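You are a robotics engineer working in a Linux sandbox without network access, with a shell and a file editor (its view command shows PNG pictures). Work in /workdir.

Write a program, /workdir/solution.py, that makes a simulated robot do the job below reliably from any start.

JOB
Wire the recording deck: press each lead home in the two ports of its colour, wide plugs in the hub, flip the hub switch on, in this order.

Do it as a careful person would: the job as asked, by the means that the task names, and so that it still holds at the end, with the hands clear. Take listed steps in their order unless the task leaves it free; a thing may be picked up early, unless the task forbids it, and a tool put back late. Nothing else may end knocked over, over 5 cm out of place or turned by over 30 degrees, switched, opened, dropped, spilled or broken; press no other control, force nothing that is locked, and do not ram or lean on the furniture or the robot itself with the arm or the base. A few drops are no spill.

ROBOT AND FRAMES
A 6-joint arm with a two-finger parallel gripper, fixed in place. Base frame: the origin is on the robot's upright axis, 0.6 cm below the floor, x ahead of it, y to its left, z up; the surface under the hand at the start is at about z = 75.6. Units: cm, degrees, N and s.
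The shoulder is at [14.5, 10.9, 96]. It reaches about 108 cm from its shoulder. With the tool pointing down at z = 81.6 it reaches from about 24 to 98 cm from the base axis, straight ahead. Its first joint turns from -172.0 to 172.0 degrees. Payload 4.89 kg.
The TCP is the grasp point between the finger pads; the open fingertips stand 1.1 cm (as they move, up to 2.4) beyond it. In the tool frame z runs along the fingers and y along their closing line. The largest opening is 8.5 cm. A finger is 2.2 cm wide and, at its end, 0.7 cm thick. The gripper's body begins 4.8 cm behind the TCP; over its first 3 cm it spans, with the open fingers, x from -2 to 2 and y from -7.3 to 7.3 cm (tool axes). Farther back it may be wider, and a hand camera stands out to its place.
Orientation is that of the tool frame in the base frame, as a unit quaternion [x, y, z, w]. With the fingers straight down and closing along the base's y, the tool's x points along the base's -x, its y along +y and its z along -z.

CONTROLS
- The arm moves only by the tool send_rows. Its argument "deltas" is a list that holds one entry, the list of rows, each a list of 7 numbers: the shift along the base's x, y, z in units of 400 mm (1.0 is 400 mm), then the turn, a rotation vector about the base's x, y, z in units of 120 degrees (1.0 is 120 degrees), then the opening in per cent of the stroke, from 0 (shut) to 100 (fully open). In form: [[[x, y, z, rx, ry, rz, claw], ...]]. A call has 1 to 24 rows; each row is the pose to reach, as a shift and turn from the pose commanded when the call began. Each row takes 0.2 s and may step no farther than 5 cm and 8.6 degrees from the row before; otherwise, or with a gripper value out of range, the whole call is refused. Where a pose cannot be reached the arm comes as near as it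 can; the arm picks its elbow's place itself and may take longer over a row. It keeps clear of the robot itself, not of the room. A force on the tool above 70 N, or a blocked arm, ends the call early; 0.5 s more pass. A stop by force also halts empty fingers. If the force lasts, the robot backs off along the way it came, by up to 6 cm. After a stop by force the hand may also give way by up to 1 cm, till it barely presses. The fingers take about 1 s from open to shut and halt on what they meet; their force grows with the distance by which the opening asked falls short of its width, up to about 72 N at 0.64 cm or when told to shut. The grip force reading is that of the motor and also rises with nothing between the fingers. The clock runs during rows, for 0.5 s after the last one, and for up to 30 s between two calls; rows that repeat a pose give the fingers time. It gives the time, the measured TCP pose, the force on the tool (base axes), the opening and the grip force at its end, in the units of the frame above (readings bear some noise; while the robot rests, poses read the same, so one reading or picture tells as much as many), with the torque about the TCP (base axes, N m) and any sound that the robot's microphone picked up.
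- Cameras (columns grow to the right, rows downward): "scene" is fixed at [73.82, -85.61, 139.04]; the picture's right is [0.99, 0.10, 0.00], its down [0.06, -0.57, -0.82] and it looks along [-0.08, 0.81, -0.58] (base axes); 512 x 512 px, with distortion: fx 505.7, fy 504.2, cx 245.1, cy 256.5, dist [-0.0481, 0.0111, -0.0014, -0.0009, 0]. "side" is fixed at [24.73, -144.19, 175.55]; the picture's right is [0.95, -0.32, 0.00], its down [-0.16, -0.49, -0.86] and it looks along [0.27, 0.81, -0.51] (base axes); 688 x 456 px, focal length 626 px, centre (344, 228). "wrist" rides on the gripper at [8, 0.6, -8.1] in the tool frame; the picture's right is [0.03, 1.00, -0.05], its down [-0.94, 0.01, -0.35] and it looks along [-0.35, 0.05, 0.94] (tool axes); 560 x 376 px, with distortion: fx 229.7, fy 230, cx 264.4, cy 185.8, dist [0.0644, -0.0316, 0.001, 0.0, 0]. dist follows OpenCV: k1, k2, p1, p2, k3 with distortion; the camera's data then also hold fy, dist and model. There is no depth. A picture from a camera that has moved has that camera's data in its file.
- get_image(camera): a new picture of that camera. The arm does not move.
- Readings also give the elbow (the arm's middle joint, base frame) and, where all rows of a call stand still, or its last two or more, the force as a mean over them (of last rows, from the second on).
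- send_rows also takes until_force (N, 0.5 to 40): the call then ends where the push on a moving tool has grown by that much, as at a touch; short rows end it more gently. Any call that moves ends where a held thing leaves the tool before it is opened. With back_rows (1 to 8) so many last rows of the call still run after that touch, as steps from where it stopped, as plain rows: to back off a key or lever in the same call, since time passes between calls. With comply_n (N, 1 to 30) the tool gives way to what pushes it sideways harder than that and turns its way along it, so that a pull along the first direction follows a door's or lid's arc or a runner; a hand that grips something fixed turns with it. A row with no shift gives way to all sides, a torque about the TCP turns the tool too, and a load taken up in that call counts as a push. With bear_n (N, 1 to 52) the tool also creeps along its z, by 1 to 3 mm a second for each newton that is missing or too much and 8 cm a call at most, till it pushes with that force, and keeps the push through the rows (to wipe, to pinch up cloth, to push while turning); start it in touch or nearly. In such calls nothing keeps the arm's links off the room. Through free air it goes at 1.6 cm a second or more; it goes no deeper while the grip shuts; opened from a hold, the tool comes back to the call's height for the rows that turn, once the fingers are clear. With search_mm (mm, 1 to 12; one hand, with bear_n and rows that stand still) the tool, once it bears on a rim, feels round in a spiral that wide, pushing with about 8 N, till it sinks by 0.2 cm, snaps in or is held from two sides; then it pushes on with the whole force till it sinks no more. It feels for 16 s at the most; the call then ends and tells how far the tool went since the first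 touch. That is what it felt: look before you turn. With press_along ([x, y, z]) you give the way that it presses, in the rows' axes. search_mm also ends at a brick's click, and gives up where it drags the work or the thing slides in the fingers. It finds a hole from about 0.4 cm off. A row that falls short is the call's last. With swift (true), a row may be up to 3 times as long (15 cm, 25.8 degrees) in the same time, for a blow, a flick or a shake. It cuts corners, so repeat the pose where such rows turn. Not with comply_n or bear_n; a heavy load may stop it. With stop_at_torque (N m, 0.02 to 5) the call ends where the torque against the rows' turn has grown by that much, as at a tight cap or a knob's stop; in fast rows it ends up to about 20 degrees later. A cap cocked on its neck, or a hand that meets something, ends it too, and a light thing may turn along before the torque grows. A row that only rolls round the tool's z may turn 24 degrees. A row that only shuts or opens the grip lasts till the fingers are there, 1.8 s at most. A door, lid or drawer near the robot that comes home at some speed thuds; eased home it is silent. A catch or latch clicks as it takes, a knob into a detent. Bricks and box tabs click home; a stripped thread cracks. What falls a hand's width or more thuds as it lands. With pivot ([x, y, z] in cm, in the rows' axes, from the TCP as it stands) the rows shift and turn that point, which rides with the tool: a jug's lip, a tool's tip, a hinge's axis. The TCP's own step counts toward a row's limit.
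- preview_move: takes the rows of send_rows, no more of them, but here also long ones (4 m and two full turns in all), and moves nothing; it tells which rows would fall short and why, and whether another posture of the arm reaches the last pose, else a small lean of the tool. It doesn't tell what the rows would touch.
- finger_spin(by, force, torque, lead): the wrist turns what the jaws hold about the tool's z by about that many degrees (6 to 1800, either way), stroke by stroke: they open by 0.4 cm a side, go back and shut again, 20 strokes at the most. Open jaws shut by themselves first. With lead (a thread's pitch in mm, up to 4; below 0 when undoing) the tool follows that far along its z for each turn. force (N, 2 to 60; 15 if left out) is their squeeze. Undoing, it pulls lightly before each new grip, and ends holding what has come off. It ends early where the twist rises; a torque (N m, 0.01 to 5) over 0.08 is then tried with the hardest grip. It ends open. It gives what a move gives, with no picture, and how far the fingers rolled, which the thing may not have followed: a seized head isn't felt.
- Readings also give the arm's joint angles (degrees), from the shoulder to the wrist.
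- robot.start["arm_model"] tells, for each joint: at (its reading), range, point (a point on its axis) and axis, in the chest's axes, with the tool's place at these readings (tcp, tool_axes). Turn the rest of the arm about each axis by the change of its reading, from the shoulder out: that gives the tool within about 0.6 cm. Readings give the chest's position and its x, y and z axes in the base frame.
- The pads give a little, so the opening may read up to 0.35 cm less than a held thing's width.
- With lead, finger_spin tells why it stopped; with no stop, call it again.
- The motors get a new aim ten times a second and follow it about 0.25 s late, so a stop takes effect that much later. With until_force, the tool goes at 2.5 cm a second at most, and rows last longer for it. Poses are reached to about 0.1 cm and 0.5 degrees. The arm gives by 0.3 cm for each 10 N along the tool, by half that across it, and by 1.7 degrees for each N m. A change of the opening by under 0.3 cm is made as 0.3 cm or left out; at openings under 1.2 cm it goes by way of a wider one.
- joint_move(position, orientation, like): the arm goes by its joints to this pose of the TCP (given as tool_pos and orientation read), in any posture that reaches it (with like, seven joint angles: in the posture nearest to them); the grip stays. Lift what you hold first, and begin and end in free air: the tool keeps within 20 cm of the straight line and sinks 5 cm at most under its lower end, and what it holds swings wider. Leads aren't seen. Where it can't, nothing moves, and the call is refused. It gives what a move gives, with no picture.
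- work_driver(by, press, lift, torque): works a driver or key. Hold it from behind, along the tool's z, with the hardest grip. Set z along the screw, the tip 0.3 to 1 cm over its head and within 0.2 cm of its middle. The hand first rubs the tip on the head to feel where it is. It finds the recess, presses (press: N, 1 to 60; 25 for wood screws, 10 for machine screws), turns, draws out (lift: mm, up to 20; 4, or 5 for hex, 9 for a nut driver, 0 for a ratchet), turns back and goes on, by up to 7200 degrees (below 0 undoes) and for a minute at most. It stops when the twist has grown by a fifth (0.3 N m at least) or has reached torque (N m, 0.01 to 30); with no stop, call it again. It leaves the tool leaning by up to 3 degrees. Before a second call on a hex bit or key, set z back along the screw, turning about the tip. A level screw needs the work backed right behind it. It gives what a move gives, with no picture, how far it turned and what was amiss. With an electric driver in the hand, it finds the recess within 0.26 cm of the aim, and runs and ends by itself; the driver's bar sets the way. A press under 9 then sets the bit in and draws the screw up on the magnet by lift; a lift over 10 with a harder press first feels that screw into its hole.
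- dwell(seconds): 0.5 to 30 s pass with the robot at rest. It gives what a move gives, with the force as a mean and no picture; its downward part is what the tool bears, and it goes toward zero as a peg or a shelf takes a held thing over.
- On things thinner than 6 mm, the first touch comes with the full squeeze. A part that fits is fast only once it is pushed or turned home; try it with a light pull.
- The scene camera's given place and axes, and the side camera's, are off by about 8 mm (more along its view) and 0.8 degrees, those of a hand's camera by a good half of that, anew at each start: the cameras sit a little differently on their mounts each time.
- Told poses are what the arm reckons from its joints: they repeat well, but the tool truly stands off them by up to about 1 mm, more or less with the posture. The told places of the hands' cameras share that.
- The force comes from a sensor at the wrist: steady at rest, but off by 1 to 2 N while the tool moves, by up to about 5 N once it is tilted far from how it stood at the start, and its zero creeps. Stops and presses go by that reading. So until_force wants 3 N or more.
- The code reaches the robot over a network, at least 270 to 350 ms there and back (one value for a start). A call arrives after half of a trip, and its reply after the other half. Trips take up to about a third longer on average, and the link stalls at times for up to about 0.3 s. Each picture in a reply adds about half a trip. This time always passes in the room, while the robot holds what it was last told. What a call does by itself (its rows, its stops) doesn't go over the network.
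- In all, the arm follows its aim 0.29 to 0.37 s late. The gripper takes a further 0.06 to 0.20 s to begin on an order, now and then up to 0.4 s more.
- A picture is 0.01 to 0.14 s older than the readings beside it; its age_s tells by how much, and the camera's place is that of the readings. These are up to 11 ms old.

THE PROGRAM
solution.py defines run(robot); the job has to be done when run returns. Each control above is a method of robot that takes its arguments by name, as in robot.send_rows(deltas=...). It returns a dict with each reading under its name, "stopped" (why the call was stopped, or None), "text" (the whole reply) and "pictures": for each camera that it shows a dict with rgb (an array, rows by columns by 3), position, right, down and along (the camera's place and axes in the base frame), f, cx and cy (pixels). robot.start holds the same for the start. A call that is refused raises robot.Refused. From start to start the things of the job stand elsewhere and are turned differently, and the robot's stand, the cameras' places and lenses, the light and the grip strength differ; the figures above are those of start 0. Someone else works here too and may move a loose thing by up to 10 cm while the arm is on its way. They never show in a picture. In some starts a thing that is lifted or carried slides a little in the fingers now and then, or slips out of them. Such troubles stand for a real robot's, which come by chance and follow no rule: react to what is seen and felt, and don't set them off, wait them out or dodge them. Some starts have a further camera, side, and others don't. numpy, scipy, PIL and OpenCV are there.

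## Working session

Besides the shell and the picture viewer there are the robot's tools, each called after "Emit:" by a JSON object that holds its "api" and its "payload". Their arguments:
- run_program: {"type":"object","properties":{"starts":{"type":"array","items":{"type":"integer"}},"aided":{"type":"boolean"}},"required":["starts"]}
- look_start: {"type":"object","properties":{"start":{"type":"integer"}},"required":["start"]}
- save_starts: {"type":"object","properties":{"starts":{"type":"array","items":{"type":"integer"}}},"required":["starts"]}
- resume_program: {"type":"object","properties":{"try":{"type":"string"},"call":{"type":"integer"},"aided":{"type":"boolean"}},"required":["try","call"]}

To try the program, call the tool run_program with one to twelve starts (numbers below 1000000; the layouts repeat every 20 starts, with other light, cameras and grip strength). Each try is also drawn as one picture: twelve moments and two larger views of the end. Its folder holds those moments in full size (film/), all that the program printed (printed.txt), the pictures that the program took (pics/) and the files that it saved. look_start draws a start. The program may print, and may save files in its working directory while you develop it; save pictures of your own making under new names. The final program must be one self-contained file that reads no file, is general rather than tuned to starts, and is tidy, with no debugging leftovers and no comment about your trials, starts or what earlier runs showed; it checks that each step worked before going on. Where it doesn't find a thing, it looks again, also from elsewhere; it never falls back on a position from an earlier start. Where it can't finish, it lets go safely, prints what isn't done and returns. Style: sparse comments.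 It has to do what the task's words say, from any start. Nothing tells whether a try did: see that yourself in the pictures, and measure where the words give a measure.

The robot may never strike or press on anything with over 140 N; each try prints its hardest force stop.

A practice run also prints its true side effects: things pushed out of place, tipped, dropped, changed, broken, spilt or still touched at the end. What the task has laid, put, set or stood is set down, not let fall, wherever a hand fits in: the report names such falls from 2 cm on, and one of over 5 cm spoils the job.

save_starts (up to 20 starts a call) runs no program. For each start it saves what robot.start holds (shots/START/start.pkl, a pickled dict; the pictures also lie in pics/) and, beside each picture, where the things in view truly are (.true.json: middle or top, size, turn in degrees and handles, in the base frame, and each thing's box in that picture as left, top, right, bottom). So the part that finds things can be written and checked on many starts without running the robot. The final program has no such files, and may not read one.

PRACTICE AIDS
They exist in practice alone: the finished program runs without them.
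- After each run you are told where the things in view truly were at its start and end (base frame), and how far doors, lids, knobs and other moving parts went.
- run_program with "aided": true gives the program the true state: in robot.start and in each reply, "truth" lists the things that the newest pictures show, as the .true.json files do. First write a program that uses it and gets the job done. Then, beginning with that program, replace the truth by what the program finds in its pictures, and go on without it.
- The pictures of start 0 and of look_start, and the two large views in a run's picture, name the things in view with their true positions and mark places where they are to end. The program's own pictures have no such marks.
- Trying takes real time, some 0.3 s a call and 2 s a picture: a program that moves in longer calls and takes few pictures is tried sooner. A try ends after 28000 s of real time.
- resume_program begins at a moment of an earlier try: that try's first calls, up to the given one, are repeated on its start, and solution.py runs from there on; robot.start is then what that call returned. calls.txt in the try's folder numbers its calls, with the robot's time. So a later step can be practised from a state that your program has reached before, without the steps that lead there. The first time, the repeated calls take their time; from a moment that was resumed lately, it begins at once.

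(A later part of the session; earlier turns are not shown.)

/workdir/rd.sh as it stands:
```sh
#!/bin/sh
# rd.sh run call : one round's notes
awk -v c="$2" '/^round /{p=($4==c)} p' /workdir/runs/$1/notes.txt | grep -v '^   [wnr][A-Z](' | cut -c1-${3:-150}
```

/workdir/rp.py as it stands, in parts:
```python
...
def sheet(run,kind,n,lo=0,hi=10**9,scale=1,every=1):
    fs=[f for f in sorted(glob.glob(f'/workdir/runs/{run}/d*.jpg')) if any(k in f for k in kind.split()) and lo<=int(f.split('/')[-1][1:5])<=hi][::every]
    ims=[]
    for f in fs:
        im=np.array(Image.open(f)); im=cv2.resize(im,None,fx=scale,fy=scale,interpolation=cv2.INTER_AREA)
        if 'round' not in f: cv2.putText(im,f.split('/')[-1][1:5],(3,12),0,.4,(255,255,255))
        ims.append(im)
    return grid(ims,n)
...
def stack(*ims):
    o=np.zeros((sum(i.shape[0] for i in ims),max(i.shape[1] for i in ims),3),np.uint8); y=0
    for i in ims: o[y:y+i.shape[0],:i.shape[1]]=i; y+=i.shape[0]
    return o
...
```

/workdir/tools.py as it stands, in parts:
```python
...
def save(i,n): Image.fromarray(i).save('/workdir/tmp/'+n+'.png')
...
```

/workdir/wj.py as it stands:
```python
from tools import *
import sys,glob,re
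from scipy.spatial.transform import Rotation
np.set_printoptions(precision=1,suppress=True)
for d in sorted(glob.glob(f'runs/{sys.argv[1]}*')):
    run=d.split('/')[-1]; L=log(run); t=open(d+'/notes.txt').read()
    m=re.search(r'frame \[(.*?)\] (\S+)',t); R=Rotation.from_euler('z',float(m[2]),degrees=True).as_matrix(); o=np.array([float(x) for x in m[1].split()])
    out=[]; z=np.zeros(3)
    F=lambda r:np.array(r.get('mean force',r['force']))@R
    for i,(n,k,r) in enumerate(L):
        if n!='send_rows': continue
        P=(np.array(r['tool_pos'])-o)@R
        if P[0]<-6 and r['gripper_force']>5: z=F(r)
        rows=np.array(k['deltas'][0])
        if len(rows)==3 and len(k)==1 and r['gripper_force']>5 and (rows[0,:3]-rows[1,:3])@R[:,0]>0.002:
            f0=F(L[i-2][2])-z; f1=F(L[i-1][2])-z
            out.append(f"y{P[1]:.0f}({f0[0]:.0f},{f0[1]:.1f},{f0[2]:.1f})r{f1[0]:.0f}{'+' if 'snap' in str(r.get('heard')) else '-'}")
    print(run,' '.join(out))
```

Emit:
{"api": "run_program", "payload": {"starts": [40,41,42,43,44,45,46,47]}}

```text
start 40: the program ran to its end; ended at 2231 s after 1146 calls; force stops 0; side effects: none; picture: runs/049_start40/film.png
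truly, at the start (base frame, cm): red lead middle [72.9, -19.7, 77.0]; wide red plug middle [82.7, -25.2, 77.2], turned -99.0 degrees; narrow red plug middle [78.9, -27.9, 77.2], turned -125.0 degrees; yellow lead middle [81.9, 14.6, 77.0]; wide yellow plug middle [90.8, 8.2, 77.2], turned -146.0 degrees; narrow yellow plug middle [88.7, 6.3, 77.2], turned -133.0 degrees; green lead middle [64.0, -41.6, 77.1]; wide green plug middle [71.7, -41.1, 77.2], turned -113.0 degrees; narrow green plug middle [75.7, -40.3, 77.3], turned -116.0 degrees; white lead middle [75.3, -12.3, 77.1]; wide white plug middle [85.7, -14.2, 77.2], turned -57.0 degrees; narrow white plug middle [85.0, -9.7, 77.2], turned -80.0 degrees; orange lead middle [68.9, -27.1, 77.1]; round orange plug middle [79.9, -30.6, 77.3], turned -109.0 degrees; round orange plug middle [77.8, -33.3, 77.3], turned -108.0 degrees; blue lead middle [73.6, -2.6, 77.0]
truly, at the end (base frame, cm): red lead middle [96.7, -9.0, 76.4]; wide red plug middle [104.3, -12.3, 63.6], turned 170.0 degrees; narrow red plug middle [88.1, -1.8, 77.7], turned 84.0 degrees; yellow lead middle [78.6, -1.9, 78.3]; wide yellow plug middle [86.7, -12.7, 79.2], turned 77.0 degrees; narrow yellow plug middle [89.7, 2.9, 79.2], turned 80.0 degrees; green lead middle [77.9, -2.8, 77.8]; wide green plug middle [87.4, -9.4, 79.2], turned 78.0 degrees; narrow green plug middle [88.4, -3.5, 79.0], turned 78.0 degrees; white lead middle [73.1, -26.4, 77.8]; wide white plug middle [84.0, -26.1, 79.2], turned -101.0 degrees; narrow white plug middle [82.7, -31.9, 79.2], turned -101.0 degrees; orange lead middle [73.4, -27.3, 77.9]; round orange plug middle [84.9, -22.8, 79.2], turned -101.0 degrees; round orange plug middle [81.8, -37.9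, 79.2], turned -101.0 degrees; blue lead middle [74.3, -30.2, 78.3]
Not done: a wide red plug is not in its port.
Not done: a narrow red plug is not in its port.
Not done: the hub is not switched on.

start 41: the program ran to its end; ended at 1512 s after 748 calls; force stops 0; side effects: none; picture: runs/049_start41/film.png
truly, at the start (base frame, cm): red lead middle [60.0, -14.6, 75.7]; wide red plug middle [71.0, -14.5, 75.9], turned -97.0 degrees; narrow red plug middle [70.4, -18.6, 75.9], turned -97.0 degrees; yellow lead middle [65.3, 18.4, 75.7]; wide yellow plug middle [76.2, 17.3, 75.9], turned -106.0 degrees; narrow yellow plug middle [75.3, 14.5, 75.9], turned -119.0 degrees; green lead middle [60.7, -29.8, 76.0]; wide green plug middle [71.4, -36.1, 75.9], turned -121.0 degrees; narrow green plug middle [64.3, -39.3, 75.9], turned -137.0 degrees; white lead middle [64.3, -5.3, 75.7]; wide white plug middle [75.2, -5.3, 75.9], turned -112.0 degrees; narrow white plug middle [74.2, -11.3, 75.9], turned -124.0 degrees; orange lead middle [58.6, -25.2, 75.7]; round orange plug middle [71.6, -23.5, 76.0], turned -90.0 degrees; round orange plug middle [67.3, -29.7, 76.0], turned -97.0 degrees; blue lead middle [64.7, 0.5, 75.8]
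truly, at the end (base frame, cm): red lead middle [68.6, 3.2, 77.4]; wide red plug middle [75.8, -10.4, 77.9], turned 83.0 degrees; narrow red plug middle [78.6, 15.3, 77.9], turned 85.0 degrees; yellow lead middle [67.1, 2.5, 77.0]; wide yellow plug middle [76.2, -6.9, 77.8], turned 82.0 degrees; narrow yellow plug middle [77.8, 8.8, 77.9], turned 86.0 degrees; green lead middle [66.1, 0.5, 76.7]; wide green plug middle [76.5, -3.6, 77.8], turned 83.0 degrees; narrow green plug middle [77.1, 2.4, 77.8], turned 84.0 degrees; white lead middle [63.5, -22.9, 76.5]; wide white plug middle [74.6, -20.5, 77.8], turned -97.0 degrees; narrow white plug middle [73.8, -26.5, 77.8], turned -97.0 degrees; orange lead middle [63.9, -23.3, 76.6]; round orange plug middle [75.2, -17.2, 77.8], turned -96.0 degrees; round orange plug middle [73.4, -32.4, 77.9], turned -97.0 degrees; blue lead middle [65.2, -25.5, 77.0]

start 42: the program ran to its end; ended at 3039 s after 1410 calls; force stops 1, the hardest at 70 N; side effects: none; picture: runs/049_start42/film.png
truly, at the start (base frame, cm): red lead middle [72.7, -12.0, 76.0]; wide red plug middle [82.3, -5.8, 76.2], turned -57.0 degrees; narrow red plug middle [81.9, -8.4, 76.2], turned -44.0 degrees; yellow lead middle [75.0, 17.0, 76.0]; wide yellow plug middle [85.8, 20.1, 76.2], turned -81.0 degrees; narrow yellow plug middle [85.7, 15.7, 76.2], turned -93.0 degrees; green lead middle [67.8, -31.7, 76.0]; wide green plug middle [78.8, -28.3, 76.2], turned -68.0 degrees; narrow green plug middle [78.1, -36.6, 76.2], turned -103.0 degrees; white lead middle [69.7, 0.0, 76.0]; wide white plug middle [80.4, -2.1, 76.2], turned -110.0 degrees; narrow white plug middle [79.8, -4.0, 76.2], turned -99.0 degrees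; orange lead middle [66.3, -20.9, 76.0]; round orange plug middle [79.7, -21.2, 76.3], turned -106.0 degrees; round orange plug middle [72.2, -25.8, 76.3], turned -69.0 degrees; blue lead middle [72.9, 6.0, 76.0]
truly, at the end (base frame, cm): red lead middle [60.0, 3.3, 76.1]; wide red plug middle [70.0, -3.4, 76.2], turned 72.0 degrees; narrow red plug middle [70.9, 5.0, 76.3], turned 70.0 degrees; yellow lead middle [72.9, 6.5, 77.3]; wide yellow plug middle [80.6, -3.5, 78.1], turned 71.0 degrees; narrow yellow plug middle [85.2, 11.4, 78.1], turned 80.0 degrees; green lead middle [72.4, 6.2, 77.0]; wide green plug middle [81.6, -0.3, 78.1], turned 71.0 degrees; narrow green plug middle [83.3, 5.5, 78.1], turned 71.0 degrees; white lead middle [65.7, -14.7, 76.7]; wide white plug middle [76.4, -16.5, 78.1], turned -108.0 degrees; narrow white plug middle [74.3, -22.0, 78.1], turned -111.0 degrees; orange lead middle [65.2, -17.7, 76.9]; round orange plug middle [77.6, -13.3, 78.1], turned -108.0 degrees; round orange plug middle [72.8, -28.0, 78.1], turned -108.0 degrees; blue lead middle [66.4, -19.1, 77.1]
Not done: a wide red plug is not in its port.
Not done: a narrow red plug is not in its port.
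Not done: the hub is not switched on.

start 43: the program ran to its end; ended at 1634 s after 782 calls; force stops 0; side effects: none; picture: runs/049_start43/film.png
truly, at the start (base frame, cm): red lead middle [41.6, 45.8, 75.5]; wide red plug middle [47.0, 55.7, 75.7], turned -45.0 degrees; narrow red plug middle [49.9, 52.7, 75.7], turned -44.0 degrees; yellow lead middle [19.1, 74.0, 75.4]; wide yellow plug middle [29.5, 78.1, 75.7], turned -113.0 degrees; narrow yellow plug middle [29.8, 70.9, 75.7], turned -98.0 degrees; green lead middle [56.3, 30.8, 75.5]; wide green plug middle [56.9, 38.6, 75.7], turned -59.0 degrees; narrow green plug middle [66.0, 40.3, 75.7], turned -17.0 degrees; white lead middle [36.2, 54.4, 75.7]; wide white plug middle [44.6, 62.9, 75.8], turned -16.0 degrees; narrow white plug middle [42.4, 59.9, 75.7], turned -35.0 degrees; orange lead middle [47.5, 40.2, 75.5]; round orange plug middle [53.4, 50.8, 75.8], turned -38.0 degrees; round orange plug middle [58.4, 43.8, 75.8], turned -65.0 degrees; blue lead middle [30.5, 62.2, 75.5]
truly, at the end (base frame, cm): red lead middle [32.0, 65.8, 77.4]; wide red plug middle [47.2, 62.5, 77.7], turned 132.0 degrees; narrow red plug middle [29.3, 81.0, 77.7], turned 135.0 degrees; yellow lead middle [31.6, 64.0, 76.8]; wide yellow plug middle [44.9, 65.0, 77.6], turned 133.0 degrees; narrow yellow plug middle [33.8, 76.2, 77.7], turned 136.0 degrees; green lead middle [32.3, 63.0, 76.8]; wide green plug middle [42.6, 67.4, 77.6], turned 134.0 degrees; narrow green plug middle [38.2, 71.7, 77.7], turned 132.0 degrees; white lead middle [49.0, 45.4, 76.3]; wide white plug middle [54.4, 55.2, 77.6], turned -46.0 degrees; narrow white plug middle [58.5, 50.8, 77.6], turned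 -46.0 degrees; orange lead middle [49.9, 44.9, 76.5]; round orange plug middle [52.2, 57.8, 77.7], turned -46.0 degrees; round orange plug middle [62.9, 46.7, 77.7], turned -46.0 degrees; blue lead middle [52.2, 44.8, 76.8]

start 44: the program ran to its end; ended at 2376 s after 1149 calls; force stops 0; side effects: none; picture: runs/049_start44/film.png
truly, at the start (base frame, cm): red lead middle [60.5, 23.1, 77.1]; wide red plug middle [67.6, 33.0, 77.4], turned -44.0 degrees; narrow red plug middle [72.4, 20.9, 77.4], turned -92.0 degrees; yellow lead middle [51.7, 52.3, 77.1]; wide yellow plug middle [63.1, 55.3, 77.4], turned -79.0 degrees; narrow yellow plug middle [61.7, 52.1, 77.4], turned -72.0 degrees; green lead middle [60.6, 9.2, 77.4]; wide green plug middle [71.6, 6.8, 77.4], turned -119.0 degrees; narrow green plug middle [68.8, 1.6, 77.4], turned -124.0 degrees; white lead middle [55.9, 33.6, 77.1]; wide white plug middle [64.1, 38.9, 77.4], turned -79.0 degrees; narrow white plug middle [67.8, 36.0, 77.4], turned -72.0 degrees; orange lead middle [60.2, 11.5, 77.2]; round orange plug middle [69.4, 14.7, 77.5], turned -84.0 degrees; round orange plug middle [72.2, 13.5, 77.5], turned -75.0 degrees; blue lead middle [53.1, 45.6, 77.2]
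truly, at the end (base frame, cm): red lead middle [60.4, 42.8, 78.8]; wide red plug middle [72.2, 33.0, 79.3], turned 105.0 degrees; narrow red plug middle [64.8, 57.6, 79.3], turned 108.0 degrees; yellow lead middle [59.2, 41.0, 78.3]; wide yellow plug middle [71.3, 36.3, 79.3], turned 105.0 degrees; narrow yellow plug middle [66.7, 51.4, 79.3], turned 108.0 degrees; green lead middle [58.9, 40.5, 78.1]; wide green plug middle [70.3, 39.5, 79.3], turned 105.0 degrees; narrow green plug middle [68.5, 45.2, 79.3], turned 106.0 degrees; white lead middle [65.5, 17.4, 77.9]; wide white plug middle [75.1, 23.2, 79.3], turned -74.0 degrees; narrow white plug middle [76.6, 17.4, 79.3], turned -74.0 degrees; orange lead middle [66.3, 17.1, 78.0]; round orange plug middle [74.4, 26.5, 79.3], turned -74.0 degrees; round orange plug middle [78.6, 11.7, 79.3], turned -74.0 degrees; blue lead middle [68.5, 14.7, 78.4]

start 45: the program ran to its end; ended at 2317 s after 1199 calls; force stops 0; side effects: none; picture: runs/049_start45/film.png
truly, at the start (base frame, cm): red lead middle [59.5, -4.1, 75.8]; wide red plug middle [69.8, 0.9, 76.0], turned -78.0 degrees; narrow red plug middle [70.3, -3.7, 76.0], turned -73.0 degrees; yellow lead middle [60.4, 27.6, 75.8]; wide yellow plug middle [71.9, 26.7, 76.0], turned -99.0 degrees; narrow yellow plug middle [70.0, 24.4, 76.0], turned -91.0 degrees; green lead middle [59.3, -27.0, 75.8]; wide green plug middle [66.4, -20.8, 76.0], turned -74.0 degrees; narrow green plug middle [72.4, -26.5, 76.0], turned -77.0 degrees; white lead middle [62.7, 10.6, 75.8]; wide white plug middle [72.7, 4.5, 76.0], turned -138.0 degrees; narrow white plug middle [69.8, 4.3, 76.0], turned -105.0 degrees; orange lead middle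 [55.3, -10.4, 75.8]; round orange plug middle [66.6, -11.9, 76.1], turned -119.0 degrees; round orange plug middle [64.6, -16.1, 76.1], turned -130.0 degrees; blue lead middle [62.1, 19.5, 75.8]
truly, at the end (base frame, cm): red lead middle [65.7, 15.1, 77.0]; wide red plug middle [73.8, 3.4, 78.0], turned 84.0 degrees; narrow red plug middle [75.3, 28.0, 77.5], turned 119.0 degrees; yellow lead middle [64.3, 14.8, 76.8]; wide yellow plug middle [73.9, 6.7, 77.9], turned 85.0 degrees; narrow yellow plug middle [75.1, 22.5, 77.9], turned 88.0 degrees; green lead middle [63.8, 12.2, 76.8]; wide green plug middle [74.3, 10.1, 77.9], turned 86.0 degrees; narrow green plug middle [74.5, 16.1, 77.9], turned 86.0 degrees; white lead middle [62.1, -9.9, 76.5]; wide white plug middle [73.0, -6.8, 77.9], turned -94.0 degrees; narrow white plug middle [72.4, -12.8, 77.9], turned -94.0 degrees; orange lead middle [62.5, -10.2, 76.7]; round orange plug middle [73.5, -3.5, 78.0], turned -94.0 degrees; round orange plug middle [72.4, -18.8, 78.0], turned -94.0 degrees; blue lead middle [63.8, -12.1, 77.1]
Not done: a plug has not snapped home.

start 46: the program ran to its end; ended at 2449 s after 1189 calls; force stops 0; side effects: none; picture: runs/049_start46/film.png
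truly, at the start (base frame, cm): red lead middle [58.8, 16.9, 76.8]; wide red plug middle [67.9, 24.8, 76.9], turned -27.0 degrees; narrow red plug middle [65.1, 22.4, 76.9], turned -37.0 degrees; yellow lead middle [51.5, 46.9, 76.9]; wide yellow plug middle [61.3, 53.2, 76.9], turned -49.0 degrees; narrow yellow plug middle [58.9, 53.0, 76.9], turned -41.0 degrees; green lead middle [55.7, 1.2, 76.7]; wide green plug middle [66.9, 1.8, 76.9], turned -95.0 degrees; narrow green plug middle [65.5, -2.1, 76.9], turned -113.0 degrees; white lead middle [53.2, 34.0, 76.7]; wide white plug middle [62.3, 35.2, 76.9], turned -129.0 degrees; narrow white plug middle [64.9, 31.2, 76.9], turned -96.0 degrees; orange lead middle [56.1, 9.3, 76.8]; round orange plug middle [64.8, 13.4, 77.0], turned -92.0 degrees; round orange plug middle [69.0, 7.1, 77.0], turned -97.0 degrees; blue lead middle [52.4, 41.9, 76.7]
truly, at the end (base frame, cm): red lead middle [56.6, 38.1, 78.3]; wide red plug middle [67.9, 27.8, 78.8], turned 102.0 degrees; narrow red plug middle [61.8, 52.8, 78.8], turned 104.0 degrees; yellow lead middle [55.2, 36.6, 77.9]; wide yellow plug middle [67.1, 31.1, 78.8], turned 102.0 degrees; narrow yellow plug middle [63.3, 46.4, 78.8], turned 106.0 degrees; green lead middle [55.1, 37.2, 77.8]; wide green plug middle [66.3, 34.4, 78.8], turned 104.0 degrees; narrow green plug middle [64.8, 40.2, 78.8], turned 103.0 degrees; white lead middle [63.8, 8.6, 78.0]; wide white plug middle [70.2, 17.9, 78.8], turned -77.0 degrees; narrow white plug middle [71.3, 11.9, 78.8], turned -77.0 degrees; orange lead middle [61.9, 11.5, 78.5]; round orange plug middle [73.2, 6.2, 78.8], turned -100.0 degrees; round orange plug middle [69.7, 21.2, 78.8], turned -77.0 degrees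; blue lead middle [63.3, 9.6, 78.1]

start 47: the program ran to its end; ended at 3107 s after 1481 calls; force stops 0; side effects: none; picture: runs/049_start47/film.png
truly, at the start (base frame, cm): red lead middle [63.4, 5.5, 76.1]; wide red plug middle [75.0, 4.0, 76.1], turned -107.0 degrees; narrow red plug middle [72.6, 2.3, 76.1], turned -84.0 degrees; yellow lead middle [64.3, 35.6, 75.9]; wide yellow plug middle [73.7, 33.2, 76.1], turned -149.0 degrees; narrow yellow plug middle [73.6, 28.7, 76.1], turned -124.0 degrees; green lead middle [58.6, -19.6, 75.9]; wide green plug middle [69.3, -15.8, 76.1], turned -92.0 degrees; narrow green plug middle [68.3, -22.0, 76.1], turned -45.0 degrees; white lead middle [63.1, 10.0, 76.0]; wide white plug middle [74.1, 13.4, 76.1], turned -70.0 degrees; narrow white plug middle [73.3, 10.4, 76.1], turned -89.0 degrees; orange lead middle [59.4, -4.4, 75.9]; round orange plug middle [70.9, -3.1, 76.2], turned -100.0 degrees; round orange plug middle [68.7, -9.4, 76.2], turned -139.0 degrees; blue lead middle [64.0, 18.1, 75.9]
truly, at the end (base frame, cm): red lead middle [68.7, 20.9, 77.1]; wide red plug middle [78.1, 9.5, 78.1], turned 88.0 degrees; narrow red plug middle [77.2, 33.7, 76.1], turned 109.0 degrees; yellow lead middle [68.1, 21.3, 77.1]; wide yellow plug middle [78.1, 12.9, 78.1], turned 88.0 degrees; narrow yellow plug middle [78.1, 28.5, 78.0], turned 96.0 degrees; green lead middle [67.5, 17.9, 77.0]; wide green plug middle [78.1, 16.1, 78.0], turned 94.0 degrees; narrow green plug middle [78.1, 22.4, 78.0], turned 84.0 degrees; white lead middle [67.2, -4.3, 77.1]; wide white plug middle [78.0, -0.8, 78.1], turned -89.0 degrees; narrow white plug middle [77.8, -6.7, 78.1], turned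 -91.0 degrees; orange lead middle [67.7, -5.6, 77.2]; round orange plug middle [78.3, 2.7, 78.1], turned -90.0 degrees; round orange plug middle [78.1, -12.7, 78.1], turned -91.0 degrees; blue lead middle [69.1, -6.6, 77.6]
Not done: a plug has not snapped home.
```

```bash
cd /workdir; python sm.py 049
```

```text
049_start40 45:mG22Ef 75:mB-26 107:mO-26 139:mW-22f wG+J nG+J 235:mY16f 265:mY22 wY+J nY+J 364:mR-1f 394:nR1.5#!shut 421:mW-10f nW+J wW+J 518:rOb2.6> rO+J 580:rOb2.6> rO+JJJJ 652:dBD rB+J rBP+J 743:tR!landed 764:mR24!pinch 782:tR!pinch 800:mR24!pinch 818:tR!pinch 836:mR24!pinch 854:tR!pinch 872:mR24!pinch 890:tR!pinch 908:mR24!pinch 926:tR!pinch 944:mR24!pinch 962:tR!pinch 980:mR24!pinch 998:tR!pinch 1016:mR8!pinch 1034:tR!pinch 1052:mR24!pinch 1070:tR!pinch 1088:mR24!pinch 1106:tR!pinch 1124:mR24!pinch 1142:tR!pinch  one: a narrow red plug is not in its port.
Not done: the hub is not switched on.
049_start41 45:mG21f 75:mB-26 107:mO-26 139:mW-14 wG+J 205:nG0.9E!eased nG+J 263:mY21f 293:wYb2.5> wY+J nY+J 387:mR7f wW+J nW+J 486:rOb2.3> rO+J rO+J rB+J rBP+J wR+J nR+J 724:end  
049_start42 45:mG26f 75:mB-26 107:mO-27 139:mW-14 171:mG12 nG+J wG+J 270:mY22f wY+JJ 338:dBD 357:nYJJJJJU>!pulled 410:dBD nY+JJJJ 473:dBD 492:mW-22 524:mR-2f 553:nRJJJJUK>!pulled 602:dBD wW+JJ nW+J 695:rOc3.5> 723:rO0.9UUS>!pulled rO+JJJJ 811:dBD rOP+J 870:tR 897:nRJJJJJU>!pulled 948:dBD rB+J 1003:rBc3.0> 1031:rB0.9P^!landed 1058:rB1.5P!landed 1082:rB2.3P!landed 1106:rB3.7P!landed 1130:rBb4.6P!landed 1154:rB3.7P!landed 1178:rB4.5P!landed 1202:tB 1229:tB 1256:tB 1282:rBb3.4> 1309:rB>!shut 1336:rB>!shut 1363:rB1.6>!shut rB+J  one: a narrow red plug is not in its port.
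Not done: the hub is not switched on.
049_start43 45:mG26f 75:mB-26 107:mO-26 139:mW-15 171:mG11 nG+J wG+J 272:mY20E!eased 297:mY22Ef wY+J 363:nYJ 398:mR8f wW+J nW+J 496:rOb2.3> rO+J 559:rOb2.4> rO+J rB+ rB+J wR+ nR+J 758:end  
049_start44 45:mG26 76:mB-26 108:mO-25 140:mW-16 172:mG12f wG+J nG+J 268:mY23f wY+J nY+J 366:mR-2f 396:nRJJJJUK 443:dBD 462:aRE 485:aRE 508:aRE 531:aRE 554:aRE wW+J 611:nWc2.9> nW+J rO+J 707:rOb3.0P> rO+JJ 777:rBJJJJJU 828:dBD aB+JU 876:rB0.9P!landed 900:rB2.5P!landed 924:rB4.0P!landed 948:rBb4.5P!landed 973:rBc3.1> rB+J wR+J 1069:nRc3.0> nR+JJ 1135:end  
049_start45 45:mG26!landed 66:mG26f 96:mB-26 128:mO-26 160:mW-15 192:mG12 nG+J wG+J 291:mY23f wY+J nY+J 388:mR-1f 420:nRUK 455:aRE 478:aRE 501:aGUU wW+J 564:nWb2.5> nW+J rO+J rO+J wR+J 732:nRb2.5> 759:nRUK 794:aYUU 823:aYUU rB+JJ rBP+J 974:dBD 993:nR0.8PJJJJJUK 1049:dBD 1082:aGUU 1111:aYUU 1140:end 1199:end  Not done: a plug has not snapped home.
049_start46 45:mG26f 75:mG2 107:mB-26 139:mO-26 171:mW-14 203:mW-22 235:mG10f nG+J wG+J 333:wYc4.0> 361:wYb2.5> 388:nY>!shut wY+J nY+J 483:mR6f wW+J 545:nW!landed 567:nW3.0!landed 588:nWb3.6H!landed 611:nWb5.0> nW+J 672:tOE rO+J 736:rOc3.0> 764:rO>!shut 791:rO>!shut 818:rO1.0>!shut 845:rO1.9P>!shut 876:rOJJJJJHU 929:dBD 948:aO 967:aO aO+JU rB+J rB2.2P+J wR+J nR+J 1156:dBD 1175:end  
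049_start47 45:mG24Ef 76:mB-26 107:mO-26 139:mW-12 171:mG12 wG+J nG+J 270:mW-8f nW+J wWP+JJ rO+J 413:rOU aO+JJ 482:mY24f 512:mY20 545:mY24f 575:mY19f nY+JJJJJJUS wY+J 694:mR-0f 726:mR4f 757:nRPJJJJJUUSK>!pulled rB+J rBP+J wR+J 925:nRJJJJJUUSK>!pulled 983:dBD 1002:dBD 1021:dBD 1040:nRJJJJJUK 1089:dBD 1108:dBD 1127:nRb2.8!landed 1148:nRc3.1H> 1177:nRJJJJJUUSK 1234:dBD 1253:dBD 1272:dBD 1291:dBD 1310:aRE 1333:aGUU 1362:aYUU 1391:end 1429:aBUU 1458:aRE 1481:end  Not done: a plug has not snapped home.
```

```bash
cd /workdir && ./rd.sh 049_start40 364; ./rd.sh 049_start40 394; ./rd.sh 049_start40 743; ./rd.sh 049_start40 764; for c in 396 443 462 485 1096; do ./rd.sh 049_start44 $c; done; python -c "
from rp import *
save(stack(sheet('049_start40','round',3,360,460,0.7),sheet('049_start40','round',3,740,770,0.7),sheet('049_start40','grasp',6,360,420,0.8)),'a')"
```

```text
round 10 call 364 t 808 seated 4 latched 4 slid 0.0 0.0
  plan 1.8 B[-29,-22]2 O[-28,-21]1 R[-13,-0]2 W[-23,-16]2
   narrow [ -5.38 -11.69   0.45] -22 score 0.86 grasp 0.2 cost 2.9
   wide [-2.36 -8.15  0.45] 4 score 0.79 grasp 0.5 cost 0.6
  -> move red [-24.  -1.]
   pinch 0.3 [-19.8  -0.3] [-19.75  -0.78   0.  ] -17 -107
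   landed [-0.03 -0.06  0.01] ['stopped in row 2: the force on the tool changed by as much a']
   shut 0.23 71.8 
   up 0.09 [-0.4   0.42 -0.4 ] flip True 
   laid [-0.01 -0.06  0.04] 0.0 136.6 
  shift [0. 0. 0.] [0. 0. 0.] 27 19
round 11 call 394 t 887 seated 4 latched 4 slid 0.0 0.0
  plan 1.8 B[-29,-22]2 O[-28,-21]1 R[-8,-0]2 W[-23,-16]1
   wide [-11.8   -5.51   0.45] -172 score 0.88 grasp 0.0 cost 5.2
   narrow [-9.69 -1.07  0.81] 167 score 0.87 grasp 1.5 cost 2.9
  -> narrow red to 27.5
   close [-0.02  0.04 -0.  ] 1 0.57
   grasp cost 1.46 firm True body True gap 3.27 [-0.38 -0.15  0.22] skew 25 lean 8 z 0.81 
   landed [ 0.01  0.02 -0.  ] 
   shut 1.28 71.3 
   carried [ 1.56  0.36 -1.7 ] 1.33 ['stopped in row 23: the force on the tool changed by as much ']
   FAILED
  shift [0. 0. 0.] [0. 0. 0.] 29 24
round 22 call 743 t 1587 seated 10 latched 10 slid 0.9 -0.6
  plan 0.0 R[11,15]1
   narrow [-1.8  14.1   0.69] 154 score 0.61 grasp 4.2 cost 5.2
  -> tug red
   pinch 7.6 [-0.4 11. ] [-3.2  15.32  0.  ] -112 -22
   landed [-0.02 -0.08  1.08] ['stopped in row 4: the force on the tool changed by as much a']
   FAILED
  shift [0. 0. 0.] [0. 0. 0.] 26 23
round 23 call 764 t 1624 seated 10 latched 10 slid 0.9 -0.6
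  plan 0.0 R[12,17]1
   narrow [-1.88 16.02  0.74] -2 score 0.74 grasp inf cost inf
  -> move red [-25.   24.5]
   pinch inf [-0.4 11.4]
   FAILED
  shift [0. 0. 0.] [ 0. -0.  0.] 27 23
round 11 call 396 t 910 seated 4 latched 4 slid 0.2 1.5
   seat yellow 21.0 [-0.16 -0.    0.02] 0.76 [0.99 0.99 0.99]
  plan 1.1 B[-31,-23]2 O[-28,-19]2 R[-7,3]2 W[-19,-11]2
   wide [-7.81 -6.35  0.45] 0 score 0.89 grasp 0.0 cost 3.1
   narrow [-6.73  2.36  0.45] 4 score 0.85 grasp 0.0 cost 1.5
  -> narrow red to 27.5
   close [ 0.   -0.03 -0.  ] 0 0.85
   grasp cost 0.00 firm True body True gap 2.34 [-0.45  0.    0.22] skew -0 lean 8 z 0.45 
   landed [ 0.08  0.02 -0.  ] 
   shut 1.33 39.7 
   carried [-0.46  0.65 -0.86] 1.3 
   held [0.03 0.01 0.  ] pitch -1.0 score 0.62 kept 0.61 
   blocked [-0.26 -0.08  1.81] [ 0.24  0.56 -0.7 ] ['stopped in row 15: the force on the tool changed by as much ']
      -0.65 [-0.68  0.02 -0.09] [-1.49  0.95 -2.03] 1.3 
      -0.35 [-0.47  0.07 -0.1 ] [-4.2   1.17 -3.43] 1.3 
      jab -0.71 [ 0.46  0.06 -0.08] [ 0.88  1.54 -4.2 ] 
      0.44 [ 0.44  0.06 -0.08] [ 0.7   1.4  -3.94] 1.3 
      0.74 [ 0.5   0.05 -0.06] [-6.72  0.56 -2.48] 1.3 
      jab -2.02 [ 1.29 -0.   -0.07] [-7.34 -1.01 -0.9 ] 
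      1.48 [ 1.3  -0.01 -0.08] [-7.39 -1.03 -1.03] 1.3 
      jab -0.14 [ 2.14  0.02 -0.11] [-6.1 -1.  -1.6] 
      2.31 [ 2.14  0.02 -0.11] [-5.94 -0.91 -1.51] 1.3 
      jab -0.36 [ 3.09  0.01 -0.13] [-1.07  0.26 -3.4 ] 
   pulled [-0.15  0.03 -0.05] [-4.88  0.66 -0.4 ] ['stopped in row 3: the force on the tool changed by as much a']
  shift [ 1.8   0.2  -1.78] [ 1.74  0.16 -1.6 ] 16 13
round 12 call 443 t 1004 seated 5 latched 4 slid 0.4 4.9
  -> draw back 8.5 [0.36 2.61 4.86]
   drawn [-4.45  0.12 -0.03] [ 9.35  5.14 -2.4 ] 
  shift [ 0.8  -0.2   1.62] [ 0.85 -0.23  1.58] 17 13
round 13 call 462 t 1042 seated 5 latched 4 slid -0.9 0.4
   seat red 27.5 [-0.45 -0.43 -0.07] 0.54 [0.98 0.99 0.5 ]
   seat yellow 21.0 [-0.22 -0.02  0.02] 0.67 [0.99 0.99 0.99]
  -> again red 27.5 -0.45
   landed [ 0.03  0.06 -0.06] 
   shut 0.0 32.0 ['stopped in row 2: the held thing left the tool; the commande']
   eased 0.22 0.0 
  shift [0. 0. 0.] [0. 0. 0.] 20 12
round 14 call 485 t 1086 seated 5 latched 4 slid -0.9 0.4
   seat yellow 5.1 [ 0.15  0.04 -0.01] 0.76 [0.99 0.99 0.99]
   seat red 27.5 [-0.61 -0.31 -0.06] 0.19 [0.93 0.57 0.5 ]
  -> again red 27.5 -0.61
   landed [ 0.01  0.07 -0.03] 
   shut 0.0 29.8 
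   eased 0.0 10.1 
  shift [0. 0. 0.] [0. 0. 0.] 21 13
```

View /workdir/tmp/a.png

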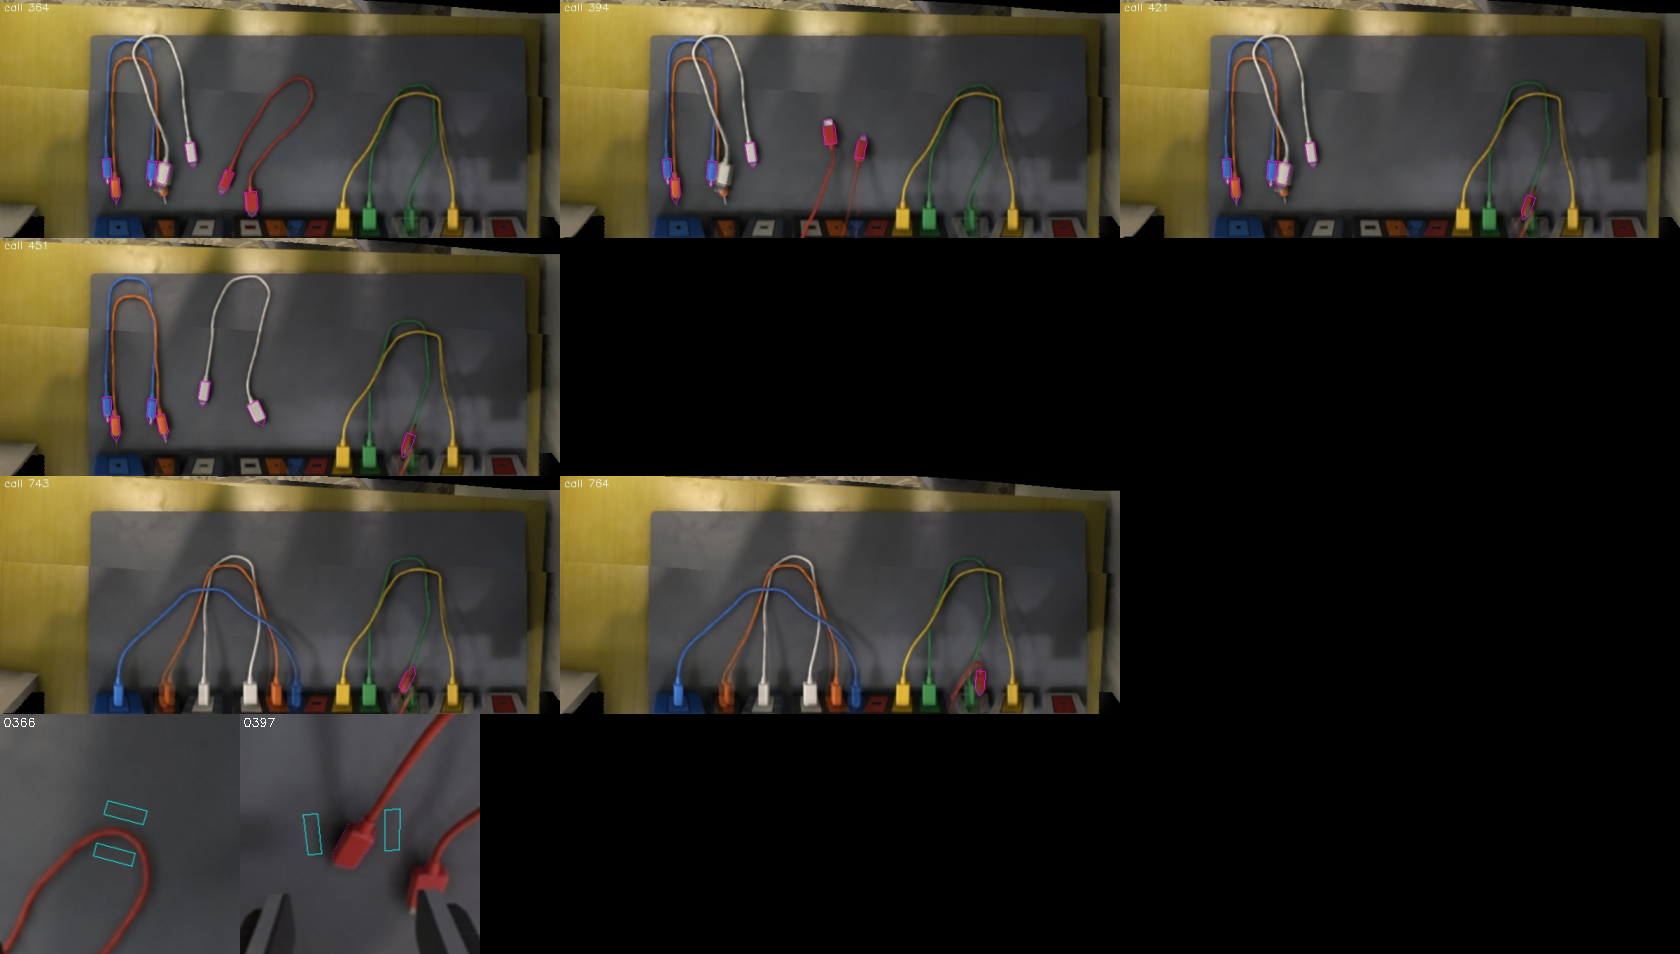

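```bash
cd /workdir && sed -i 's/if len(rows)==3 and len(k)==1/if P[2]<7 and len(rows)==3 and len(k)==1/' wj.py; python wj.py 049; for c in 420 455 759 993; do ./rd.sh 049_start45 $c | grep -v 'plan\|score.*grasp\|shift\|close'; done;  ./rd.sh 049_start47 757 | grep -v 'plan\|score.*grasp\|shift\|close'
```

```text
049_start40 y-25(0,0.2,0.5)r1- y-25(0,-0.3,0.0)r0- y9(-10,-0.5,1.7)r5+ y15(-8,-0.2,2.0)r2+ y22(0,0.8,0.6)r0- y5(-10,-1.9,1.6)r8+ y21(-7,-0.4,1.2)r0+ y-15(-5,-0.3,-0.4)r1+ y-8(-8,-1.5,1.5)r3+ y-5(-7,-0.8,1.0)r4+ y-21(-6,-0.3,2.2)r4- y-21(-12,1.6,1.8)r0- y-21(-9,0.5,1.2)r-0- y-21(-10,1.3,0.8)r0+ y-27(-10,0.5,0.6)r5+ y-2(-7,-0.9,-0.4)r2+
049_start41 y-26(-1,0.7,0.1)r-1- y-26(-0,-0.2,-0.6)r-0- y-15(1,0.4,0.0)r0- y8(-10,-1.7,0.2)r1+ y14(-6,0.1,-0.5)r1+ y5(-9,-1.6,1.3)r1+ y21(-5,-0.8,-0.1)r2+ y-9(-8,-2.1,1.9)r1+ y-15(-10,0.9,4.3)r1+ y-5(-9,-3.3,-1.2)r5+ y-21(-12,-0.2,-0.8)r7+ y-27(-7,0.4,-0.3)r4+ y-2(-7,-2.6,0.9)r1+ y2(-9,-1.7,2.1)r1+ y27(-5,-0.9,0.4)r-0+
049_start42 y-26(-0,0.4,0.3)r-0- y-27(-0,0.2,0.4)r0- y-15(-0,-0.1,-0.6)r0- y11(-0,-0.4,-0.3)r0- y15(-6,-0.1,0.9)r-0+ y9(-8,-0.9,1.1)r-0+ y5(-8,-0.7,2.1)r0- y5(-7,-1.2,1.6)r0+ y21(-5,-0.1,0.0)r0- y21(-6,2.4,1.1)r0- y21(-7,-0.4,1.3)r0- y21(-7,-0.4,-2.0)r0- y21(-7,-0.6,-1.3)r0- y21(-5,-0.1,0.3)r0- y21(-7,1.1,0.9)r0- y21(-7,1.5,0.7)r1- y21(-3,1.5,0.2)r0+ y-21(0,-0.6,-0.2)r-0- y27(-6,1.1,-0.2)r-0- y27(-6,0.5,0.8)r0- y27(-5,0.6,-0.2)r0- y27(-4,0.4,-1.1)r0- y-8(-3,0.4,1.0)r-0- y-8(-9,2.2,1.7)r0+ y-14(-8,0.1,-0.4)r1+ y-20(-4,-0.6,-0.0)r3- y-21(-8,2.9,2.0)r0- y-21(-5,1.3,-0.2)r-0- y-21(-4,1.2,-0.9)r0+ y-5(-8,-0.7,1.0)r3+ y27(-6,-0.0,-1.3)r-1- y27(-6,-0.1,-2.8)r0- y28(-6,-0.5,-1.2)r0- y28(-6,-2.0,-1.3)r1- y28(-6,-2.2,-5.0)r0- y-27(-5,-0.1,0.0)r1- y-3(-9,-1.0,1.7)r4+
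049_start43 y-26(0,0.1,-0.2)r0- y-26(0,-0.3,-0.1)r-0- y-15(1,-0.0,-0.2)r0- y11(0,-0.1,-0.3)r-0- y14(-6,-0.6,0.2)r6+ y8(-5,-0.1,0.2)r5+ y5(-5,-0.0,0.3)r4+ y21(-5,0.3,0.6)r4- y-8(-5,-1.3,2.0)r3+ y-14(-6,-0.0,1.5)r4+ y-5(-6,-0.1,0.7)r5+ y-20(-6,-1.1,0.4)r3+ y-2(-5,1.0,-0.1)r2+ y28(-5,-0.6,1.2)r4+
049_start44 y24(-1,0.3,0.4)r-0- y-26(-0,0.1,0.1)r-0- y-25(1,0.1,0.0)r1- y-16(0,0.1,0.7)r1- y9(-6,0.1,0.9)r1+ y15(-5,-0.3,0.2)r1+ y5(-6,-0.7,0.8)r2+ y21(-6,-0.6,1.4)r3+ y28(-4,0.6,-2.6)r0- y28(-6,0.1,-1.6)r0- y28(-7,-1.5,-0.2)r-0- y28(-6,-1.4,-0.7)r-0- y-8(-6,-0.6,0.9)r3+ y-14(-5,0.5,0.4)r0+ y-5(-4,-0.5,-0.6)r2+ y-20(-4,-2.2,0.1)r1- y-20(-10,-0.4,1.8)r-0+ y-27(-7,0.8,1.2)r2- y-27(-9,0.5,2.0)r1- y-27(-7,0.3,1.5)r1- y-27(-6,-0.6,1.0)r0- y-27(-8,0.4,-1.4)r2- y-27(-5,-1.4,1.4)r7+ y-2(-6,-0.6,-0.8)r1+ y2(-7,-0.8,1.3)r1+ y28(-6,-0.7,0.2)r1- y28(-7,-0.4,0.5)r1+
049_start45 y-25(0,0.0,0.1)r1- y-25(-0,-0.1,0.1)r-0- y-15(1,-0.4,-0.2)r-0- y11(-0,-0.2,0.0)r1- y14(-6,-0.2,0.6)r1+ y8(-7,-0.3,0.8)r1+ y5(-6,0.1,-1.4)r2+ y21(-7,-0.5,0.5)r0+ y-8(-7,-2.4,1.6)r4+ y-15(-10,-1.3,2.4)r1+ y-5(-7,0.2,0.1)r4+ y-21(-9,1.0,4.3)r7+ y2(-8,0.6,0.9)r5+ y-27(-7,0.7,-0.4)r2- y-27(-8,0.5,-1.8)r-0+ y-2(-7,-1.5,-1.1)r6+ y27(-10,-1.5,-0.1)r0- y28(-6,-0.6,-1.5)r0- y28(-8,0.3,0.5)r2- y28(-6,-4.0,1.3)r2- y28(-9,-8.4,1.9)r3-
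049_start46 y2(-0,-0.5,-0.6)r0- y-26(2,0.3,1.5)r-0- y-26(-1,0.3,-0.1)r1- y-14(-0,-0.4,-0.7)r0- y-21(-1,0.1,0.1)r-0- y14(-9,-1.6,-0.4)r4+ y8(-9,-0.3,1.0)r6+ y5(-7,-1.1,2.2)r5+ y21(-12,-1.4,2.0)r1+ y-8(-6,0.5,1.1)r5+ y-14(-7,0.6,1.4)r4+ y-5(-7,-1.9,-1.2)r4+ y-21(-7,0.4,3.2)r4- y-21(-5,0.3,3.2)r0- y-21(-8,0.5,2.8)r11- y-21(-4,1.1,2.2)r12- y-21(-14,-2.1,3.2)r10- y-21(-9,-3.5,3.0)r12+ y-28(-7,-2.1,1.2)r5+ y-2(-6,-1.7,1.4)r5+ y1(-7,-1.3,0.2)r2+ y27(-7,-1.8,0.7)r2+
049_start47 y-26(1,0.1,0.0)r0- y-26(0,-1.0,-0.4)r1- y-12(0,-0.3,0.9)r-0- y11(-0,0.1,0.3)r-1- y9(-9,-1.9,2.4)r3+ y14(-6,-1.7,0.4)r1+ y-15(-9,0.6,-0.9)r0+ y-9(-11,-0.7,0.7)r4- y-9(-8,-0.6,1.0)r-0+ y-5(-5,-0.2,-3.0)r2+ y-21(-11,1.4,2.9)r5- y-21(-22,2.8,4.6)r0+ y21(-0,0.1,1.6)r-1- y21(-5,0.3,1.6)r-0- y21(-23,-1.5,6.8)r-0- y21(-27,-1.9,3.6)r0- y21(-26,-0.3,2.6)r0- y21(-21,-1.0,1.4)r1- y21(-8,-7.9,-8.1)r0+ y5(-16,-1.5,2.1)r0+ y27(-5,-0.7,-0.6)r-1- y27(-21,-2.5,3.5)r-0- y27(-25,-2.2,3.4)r-0- y27(-25,-0.4,2.8)r1- y27(-16,1.3,-2.6)r-0- y-27(-9,-0.2,1.8)r-1+ y-2(-8,0.3,1.1)r-0+ y2(-11,-0.6,2.9)r-0+ y27(-4,0.4,-3.0)r-0- y28(-20,-0.6,2.8)r0- y28(-24,-1.1,1.5)r-0- y28(-24,-1.7,1.2)r-0- y28(-16,0.6,-0.9)r-0- y28(-5,0.4,-1.7)r-0- y28(-20,0.5,1.2)r2- y28(-20,-0.9,0.2)r3- y28(-22,-5.4,2.4)r5- y28(-16,-4.8,0.2)r3- y27(-7,0.7,-2.6)r-0- y27(-24,-1.2,0.2)r-0- y27(-26,-0.1,0.9)r0- y27(-25,-0.2,-0.7)r-0- y27(-15,1.2,-3.9)r-0-
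round 12 call 420 t 919 seated 4 latched 4 slid 0.2 1.3
   seat yellow 21.0 [-0.19 -0.08  0.01] 0.72 [0.99 0.99 0.99]
   seat green 14.5 [-0.21 -0.01 -0.01] 0.73 [0.99 0.99 0.99]
  -> narrow red to 27.5
   grasp cost 0.00 firm True body True gap 2.34 [-0.45  0.    0.22] skew -0 lean 8 z 0.45 
   landed [ 0.06 -0.   -0.  ] 
   shut 1.32 25.7 
   carried [1.05 0.07 0.72] 1.27 
   held [-0.01  0.01 -0.  ] pitch -0.5 score 0.59 kept 0.61 
   blocked [-0.41 -0.2   1.79] [ 1.88 -4.43 -1.6 ] ['stopped in row 14: the force on the tool changed by as much ']
      -0.65 [-0.63  0.2   0.13] [0.11 0.73 0.24] 1.27 
      -0.35 [-0.61  0.2   0.14] [-9.25 -0.4   2.12] 1.27 
   pulled [-1.16  0.17  0.2 ] [ 0.14 -1.09  1.  ] ['stopped in row 7: the force on the tool changed by as much a']
round 13 call 455 t 991 seated 5 latched 4 slid 0.2 1.3
   seat yellow 21.0 [-0.19 -0.08 -0.01] 0.71 [0.99 0.99 0.99]
   seat red 27.5 [0.7  0.19 0.03] 0.19 [0.8  0.48 0.5 ]
   seat green 14.5 [-0.23 -0.   -0.01] 0.69 [0.99 0.99 0.99]
  -> again red 27.5 0.7
   landed [ 0.03 -0.   -0.  ] 
   shut 0.0 20.6 
   eased 0.19 0.1 
round 23 call 759 t 1557 seated 9 latched 9 slid 0.8 1.4
   seat green 14.5 [-0.18  0.03 -0.02] 0.73 [0.99 0.99 0.99]
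  -> narrow red to 27.5
   grasp cost 0.00 firm True body True gap 2.34 [-0.45  0.    0.22] skew 0 lean 8 z 0.45 
   landed [ 0.03  0.03 -0.02] 
   shut 1.27 25.9 
   carried [0.49 0.54 0.53] 1.32 
   held [-0.01  0.02 -0.01] pitch 1.4 score 0.59 kept 0.54 
   blocked [-0.29 -0.17  1.67] [ 1.1  -3.07 -1.6 ] ['stopped in row 14: the force on the tool changed by as much ']
      -0.65 [-0.64  0.13  0.16] [0.72 0.86 0.67] 1.27 
      -0.35 [-0.6   0.16  0.17] [-8.18  0.39  2.73] 1.27 
   pulled [-0.67  0.12  0.23] [ 1.41 -0.36  0.1 ] ['stopped in row 6: the force on the tool changed by as much a']
round 29 call 993 t 1968 seated 11 latched 11 slid 0.4 -0.3
   seat yellow 21.0 [-0.18 -0.11  0.02] 0.73 [0.99 0.99 0.99]
   seat green 14.5 [-0.16 -0.05 -0.01] 0.77 [0.99 0.99 0.99]
  -> narrow red to 27.5
   grasp cost 0.78 firm True body True gap 2.61 PART [-1.   0.5  1. ] [-0.77  0.14  0.22] skew -12 lean 8 z 0.45 
   landed [-0.03  0.01  0.02] 
   landed [-0.01 -0.01  0.01] 
   shut 1.32 25.9 
   carried [ 1.64 -0.95  0.47] 1.32 
   held [0.06 0.01 0.  ] pitch 0.1 score 0.55 kept 0.51 
   blocked [-0.16 -0.07  1.07] [ 1.52 -3.29 -0.9 ] ['stopped in row 16: the force on the tool changed by as much ']
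      -0.65 [-0.75  0.12  0.16] [ 1.51 -0.25  0.46] 1.27 
      -0.35 [-0.56  0.08  0.07] [-2.27 -0.8   0.26] 1.27 
      -0.05 [-0.37  0.05  0.08] [-7.93 -2.32  0.38] 1.27 
      jab -0.73 [0.41 0.05 0.08] [ 3.4  -0.38 -2.5 ] 
      0.42 [0.41 0.05 0.08] [ 3.34 -0.37 -2.7 ] 1.27 
      0.72 [0.43 0.07 0.1 ] [-4.11 -1.47 -1.06] 1.27 
      jab -2.00 [1.25 0.12 0.06] [-6.3  -0.54  1.3 ] 
      1.50 [1.25 0.12 0.06] [-6.12 -0.54  1.01] 1.27 
      jab -0.15 [ 2.13 -0.01  0.09] [-4.17 -4.83  1.9 ] 
      2.30 [ 2.13 -0.01  0.09] [-4.17 -4.83  1.74] 1.27 
      jab -0.31 [ 3.16 -0.11  0.12] [ 1.04 -6.29  0.1 ] 
      3.19 [ 3.16 -0.11  0.12] [ 0.88 -6.21 -0.06] 1.27 
      3.49 [ 3.17 -0.11  0.13] [-7.38 -9.19  2.39] 1.27 
      jab 2.72 [ 4.49 -0.09  0.06] [ 3.64 -5.58 -2.3 ] 
   pulled [-0.77  0.08  0.11] [ 0.61 -1.8   1.1 ] ['stopped in row 6: the force on the tool changed by as much a']
round 21 call 757 t 1691 seated 8 latched 8 slid 0.1 0.7
   seat green 14.5 [-0.22  0.01 -0.04] 0.74 [0.99 0.98 0.98]
  -> narrow red to 27.5
   grasp cost 0.54 firm True body True gap 2.14 PART [ 0. -0.  1.] [-0.8  -0.1   0.22] skew 0 lean 8 z 0.45 
   landed [ 0.03  0.02 -0.01] 
   landed [ 0.03  0.03 -0.04] 
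   shut 1.27 74.5 
   carried [-0.14 -1.32  1.39] 1.27 
   held [ 0.01  0.04 -0.01] pitch -0.0 score 0.62 kept 0.61 
   blocked [-0.82 -0.38  1.93] [ 0.41 -2.02  1.7 ] ['stopped in row 13: the force on the tool changed by as much ']
      -0.65 [-0.72 -0.06 -0.02] [-0.7  -1.4   0.51] 1.27 
      -0.35 [-0.5   0.01 -0.04] [-5.09 -2.11  0.79] 1.27 
      jab -0.77 [-0.28 -0.03 -0.  ] [-21.32  -4.1    5.2 ] 
      0.38 [-0.28 -0.03 -0.  ] [-21.36  -4.07   4.92] 1.27 
      jab -3.02 [-0.23 -0.   -0.01] [-25.32  -4.01   4.8 ] 
      0.48 [-0.23 -0.   -0.01] [-25.03  -3.83   4.8 ] 1.27 
      jab -1.92 [-0.21  0.02 -0.1 ] [-25.12  -1.92   4.1 ] 
      0.53 [-0.2   0.02 -0.1 ] [-25.08  -2.     4.2 ] 1.27 
      jab -3.02 [-0.01  0.   -0.28] [-16.04  -0.54  -1.1 ] 
      0.48 [-0.01  0.   -0.28] [-16.03  -0.26  -1.24] 1.27 
      jab -0.74 [ 0.65  0.07 -0.17] [-10.26   1.19   0.1 ] 
   pulled [-1.77 -0.04  0.02] [ 0.71 -0.75  1.94] 
   held [0.15 0.04 0.01] pitch -1.3 score 0.64 kept 0.63 
   blocked [-1.2  -0.52  1.99] [ 0.06 -2.91  1.6 ] ['stopped in row 12: the force on the tool changed by as much ']
   search [ 0.89  0.1  -0.27] [-6.81 -1.71  2.71] 1.27 ['the tool went since the first touch: [0.15, 0.03, -0.23]', 'stopped in row 3: it sank and bea
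   pulled [-1.79  0.01  0.05] [ 0.44 -0.51  0.96] 
   aside [-8.  16.5] 1
   carried [ 0.26 -1.09  2.14] 1.27 
   FAILED
```

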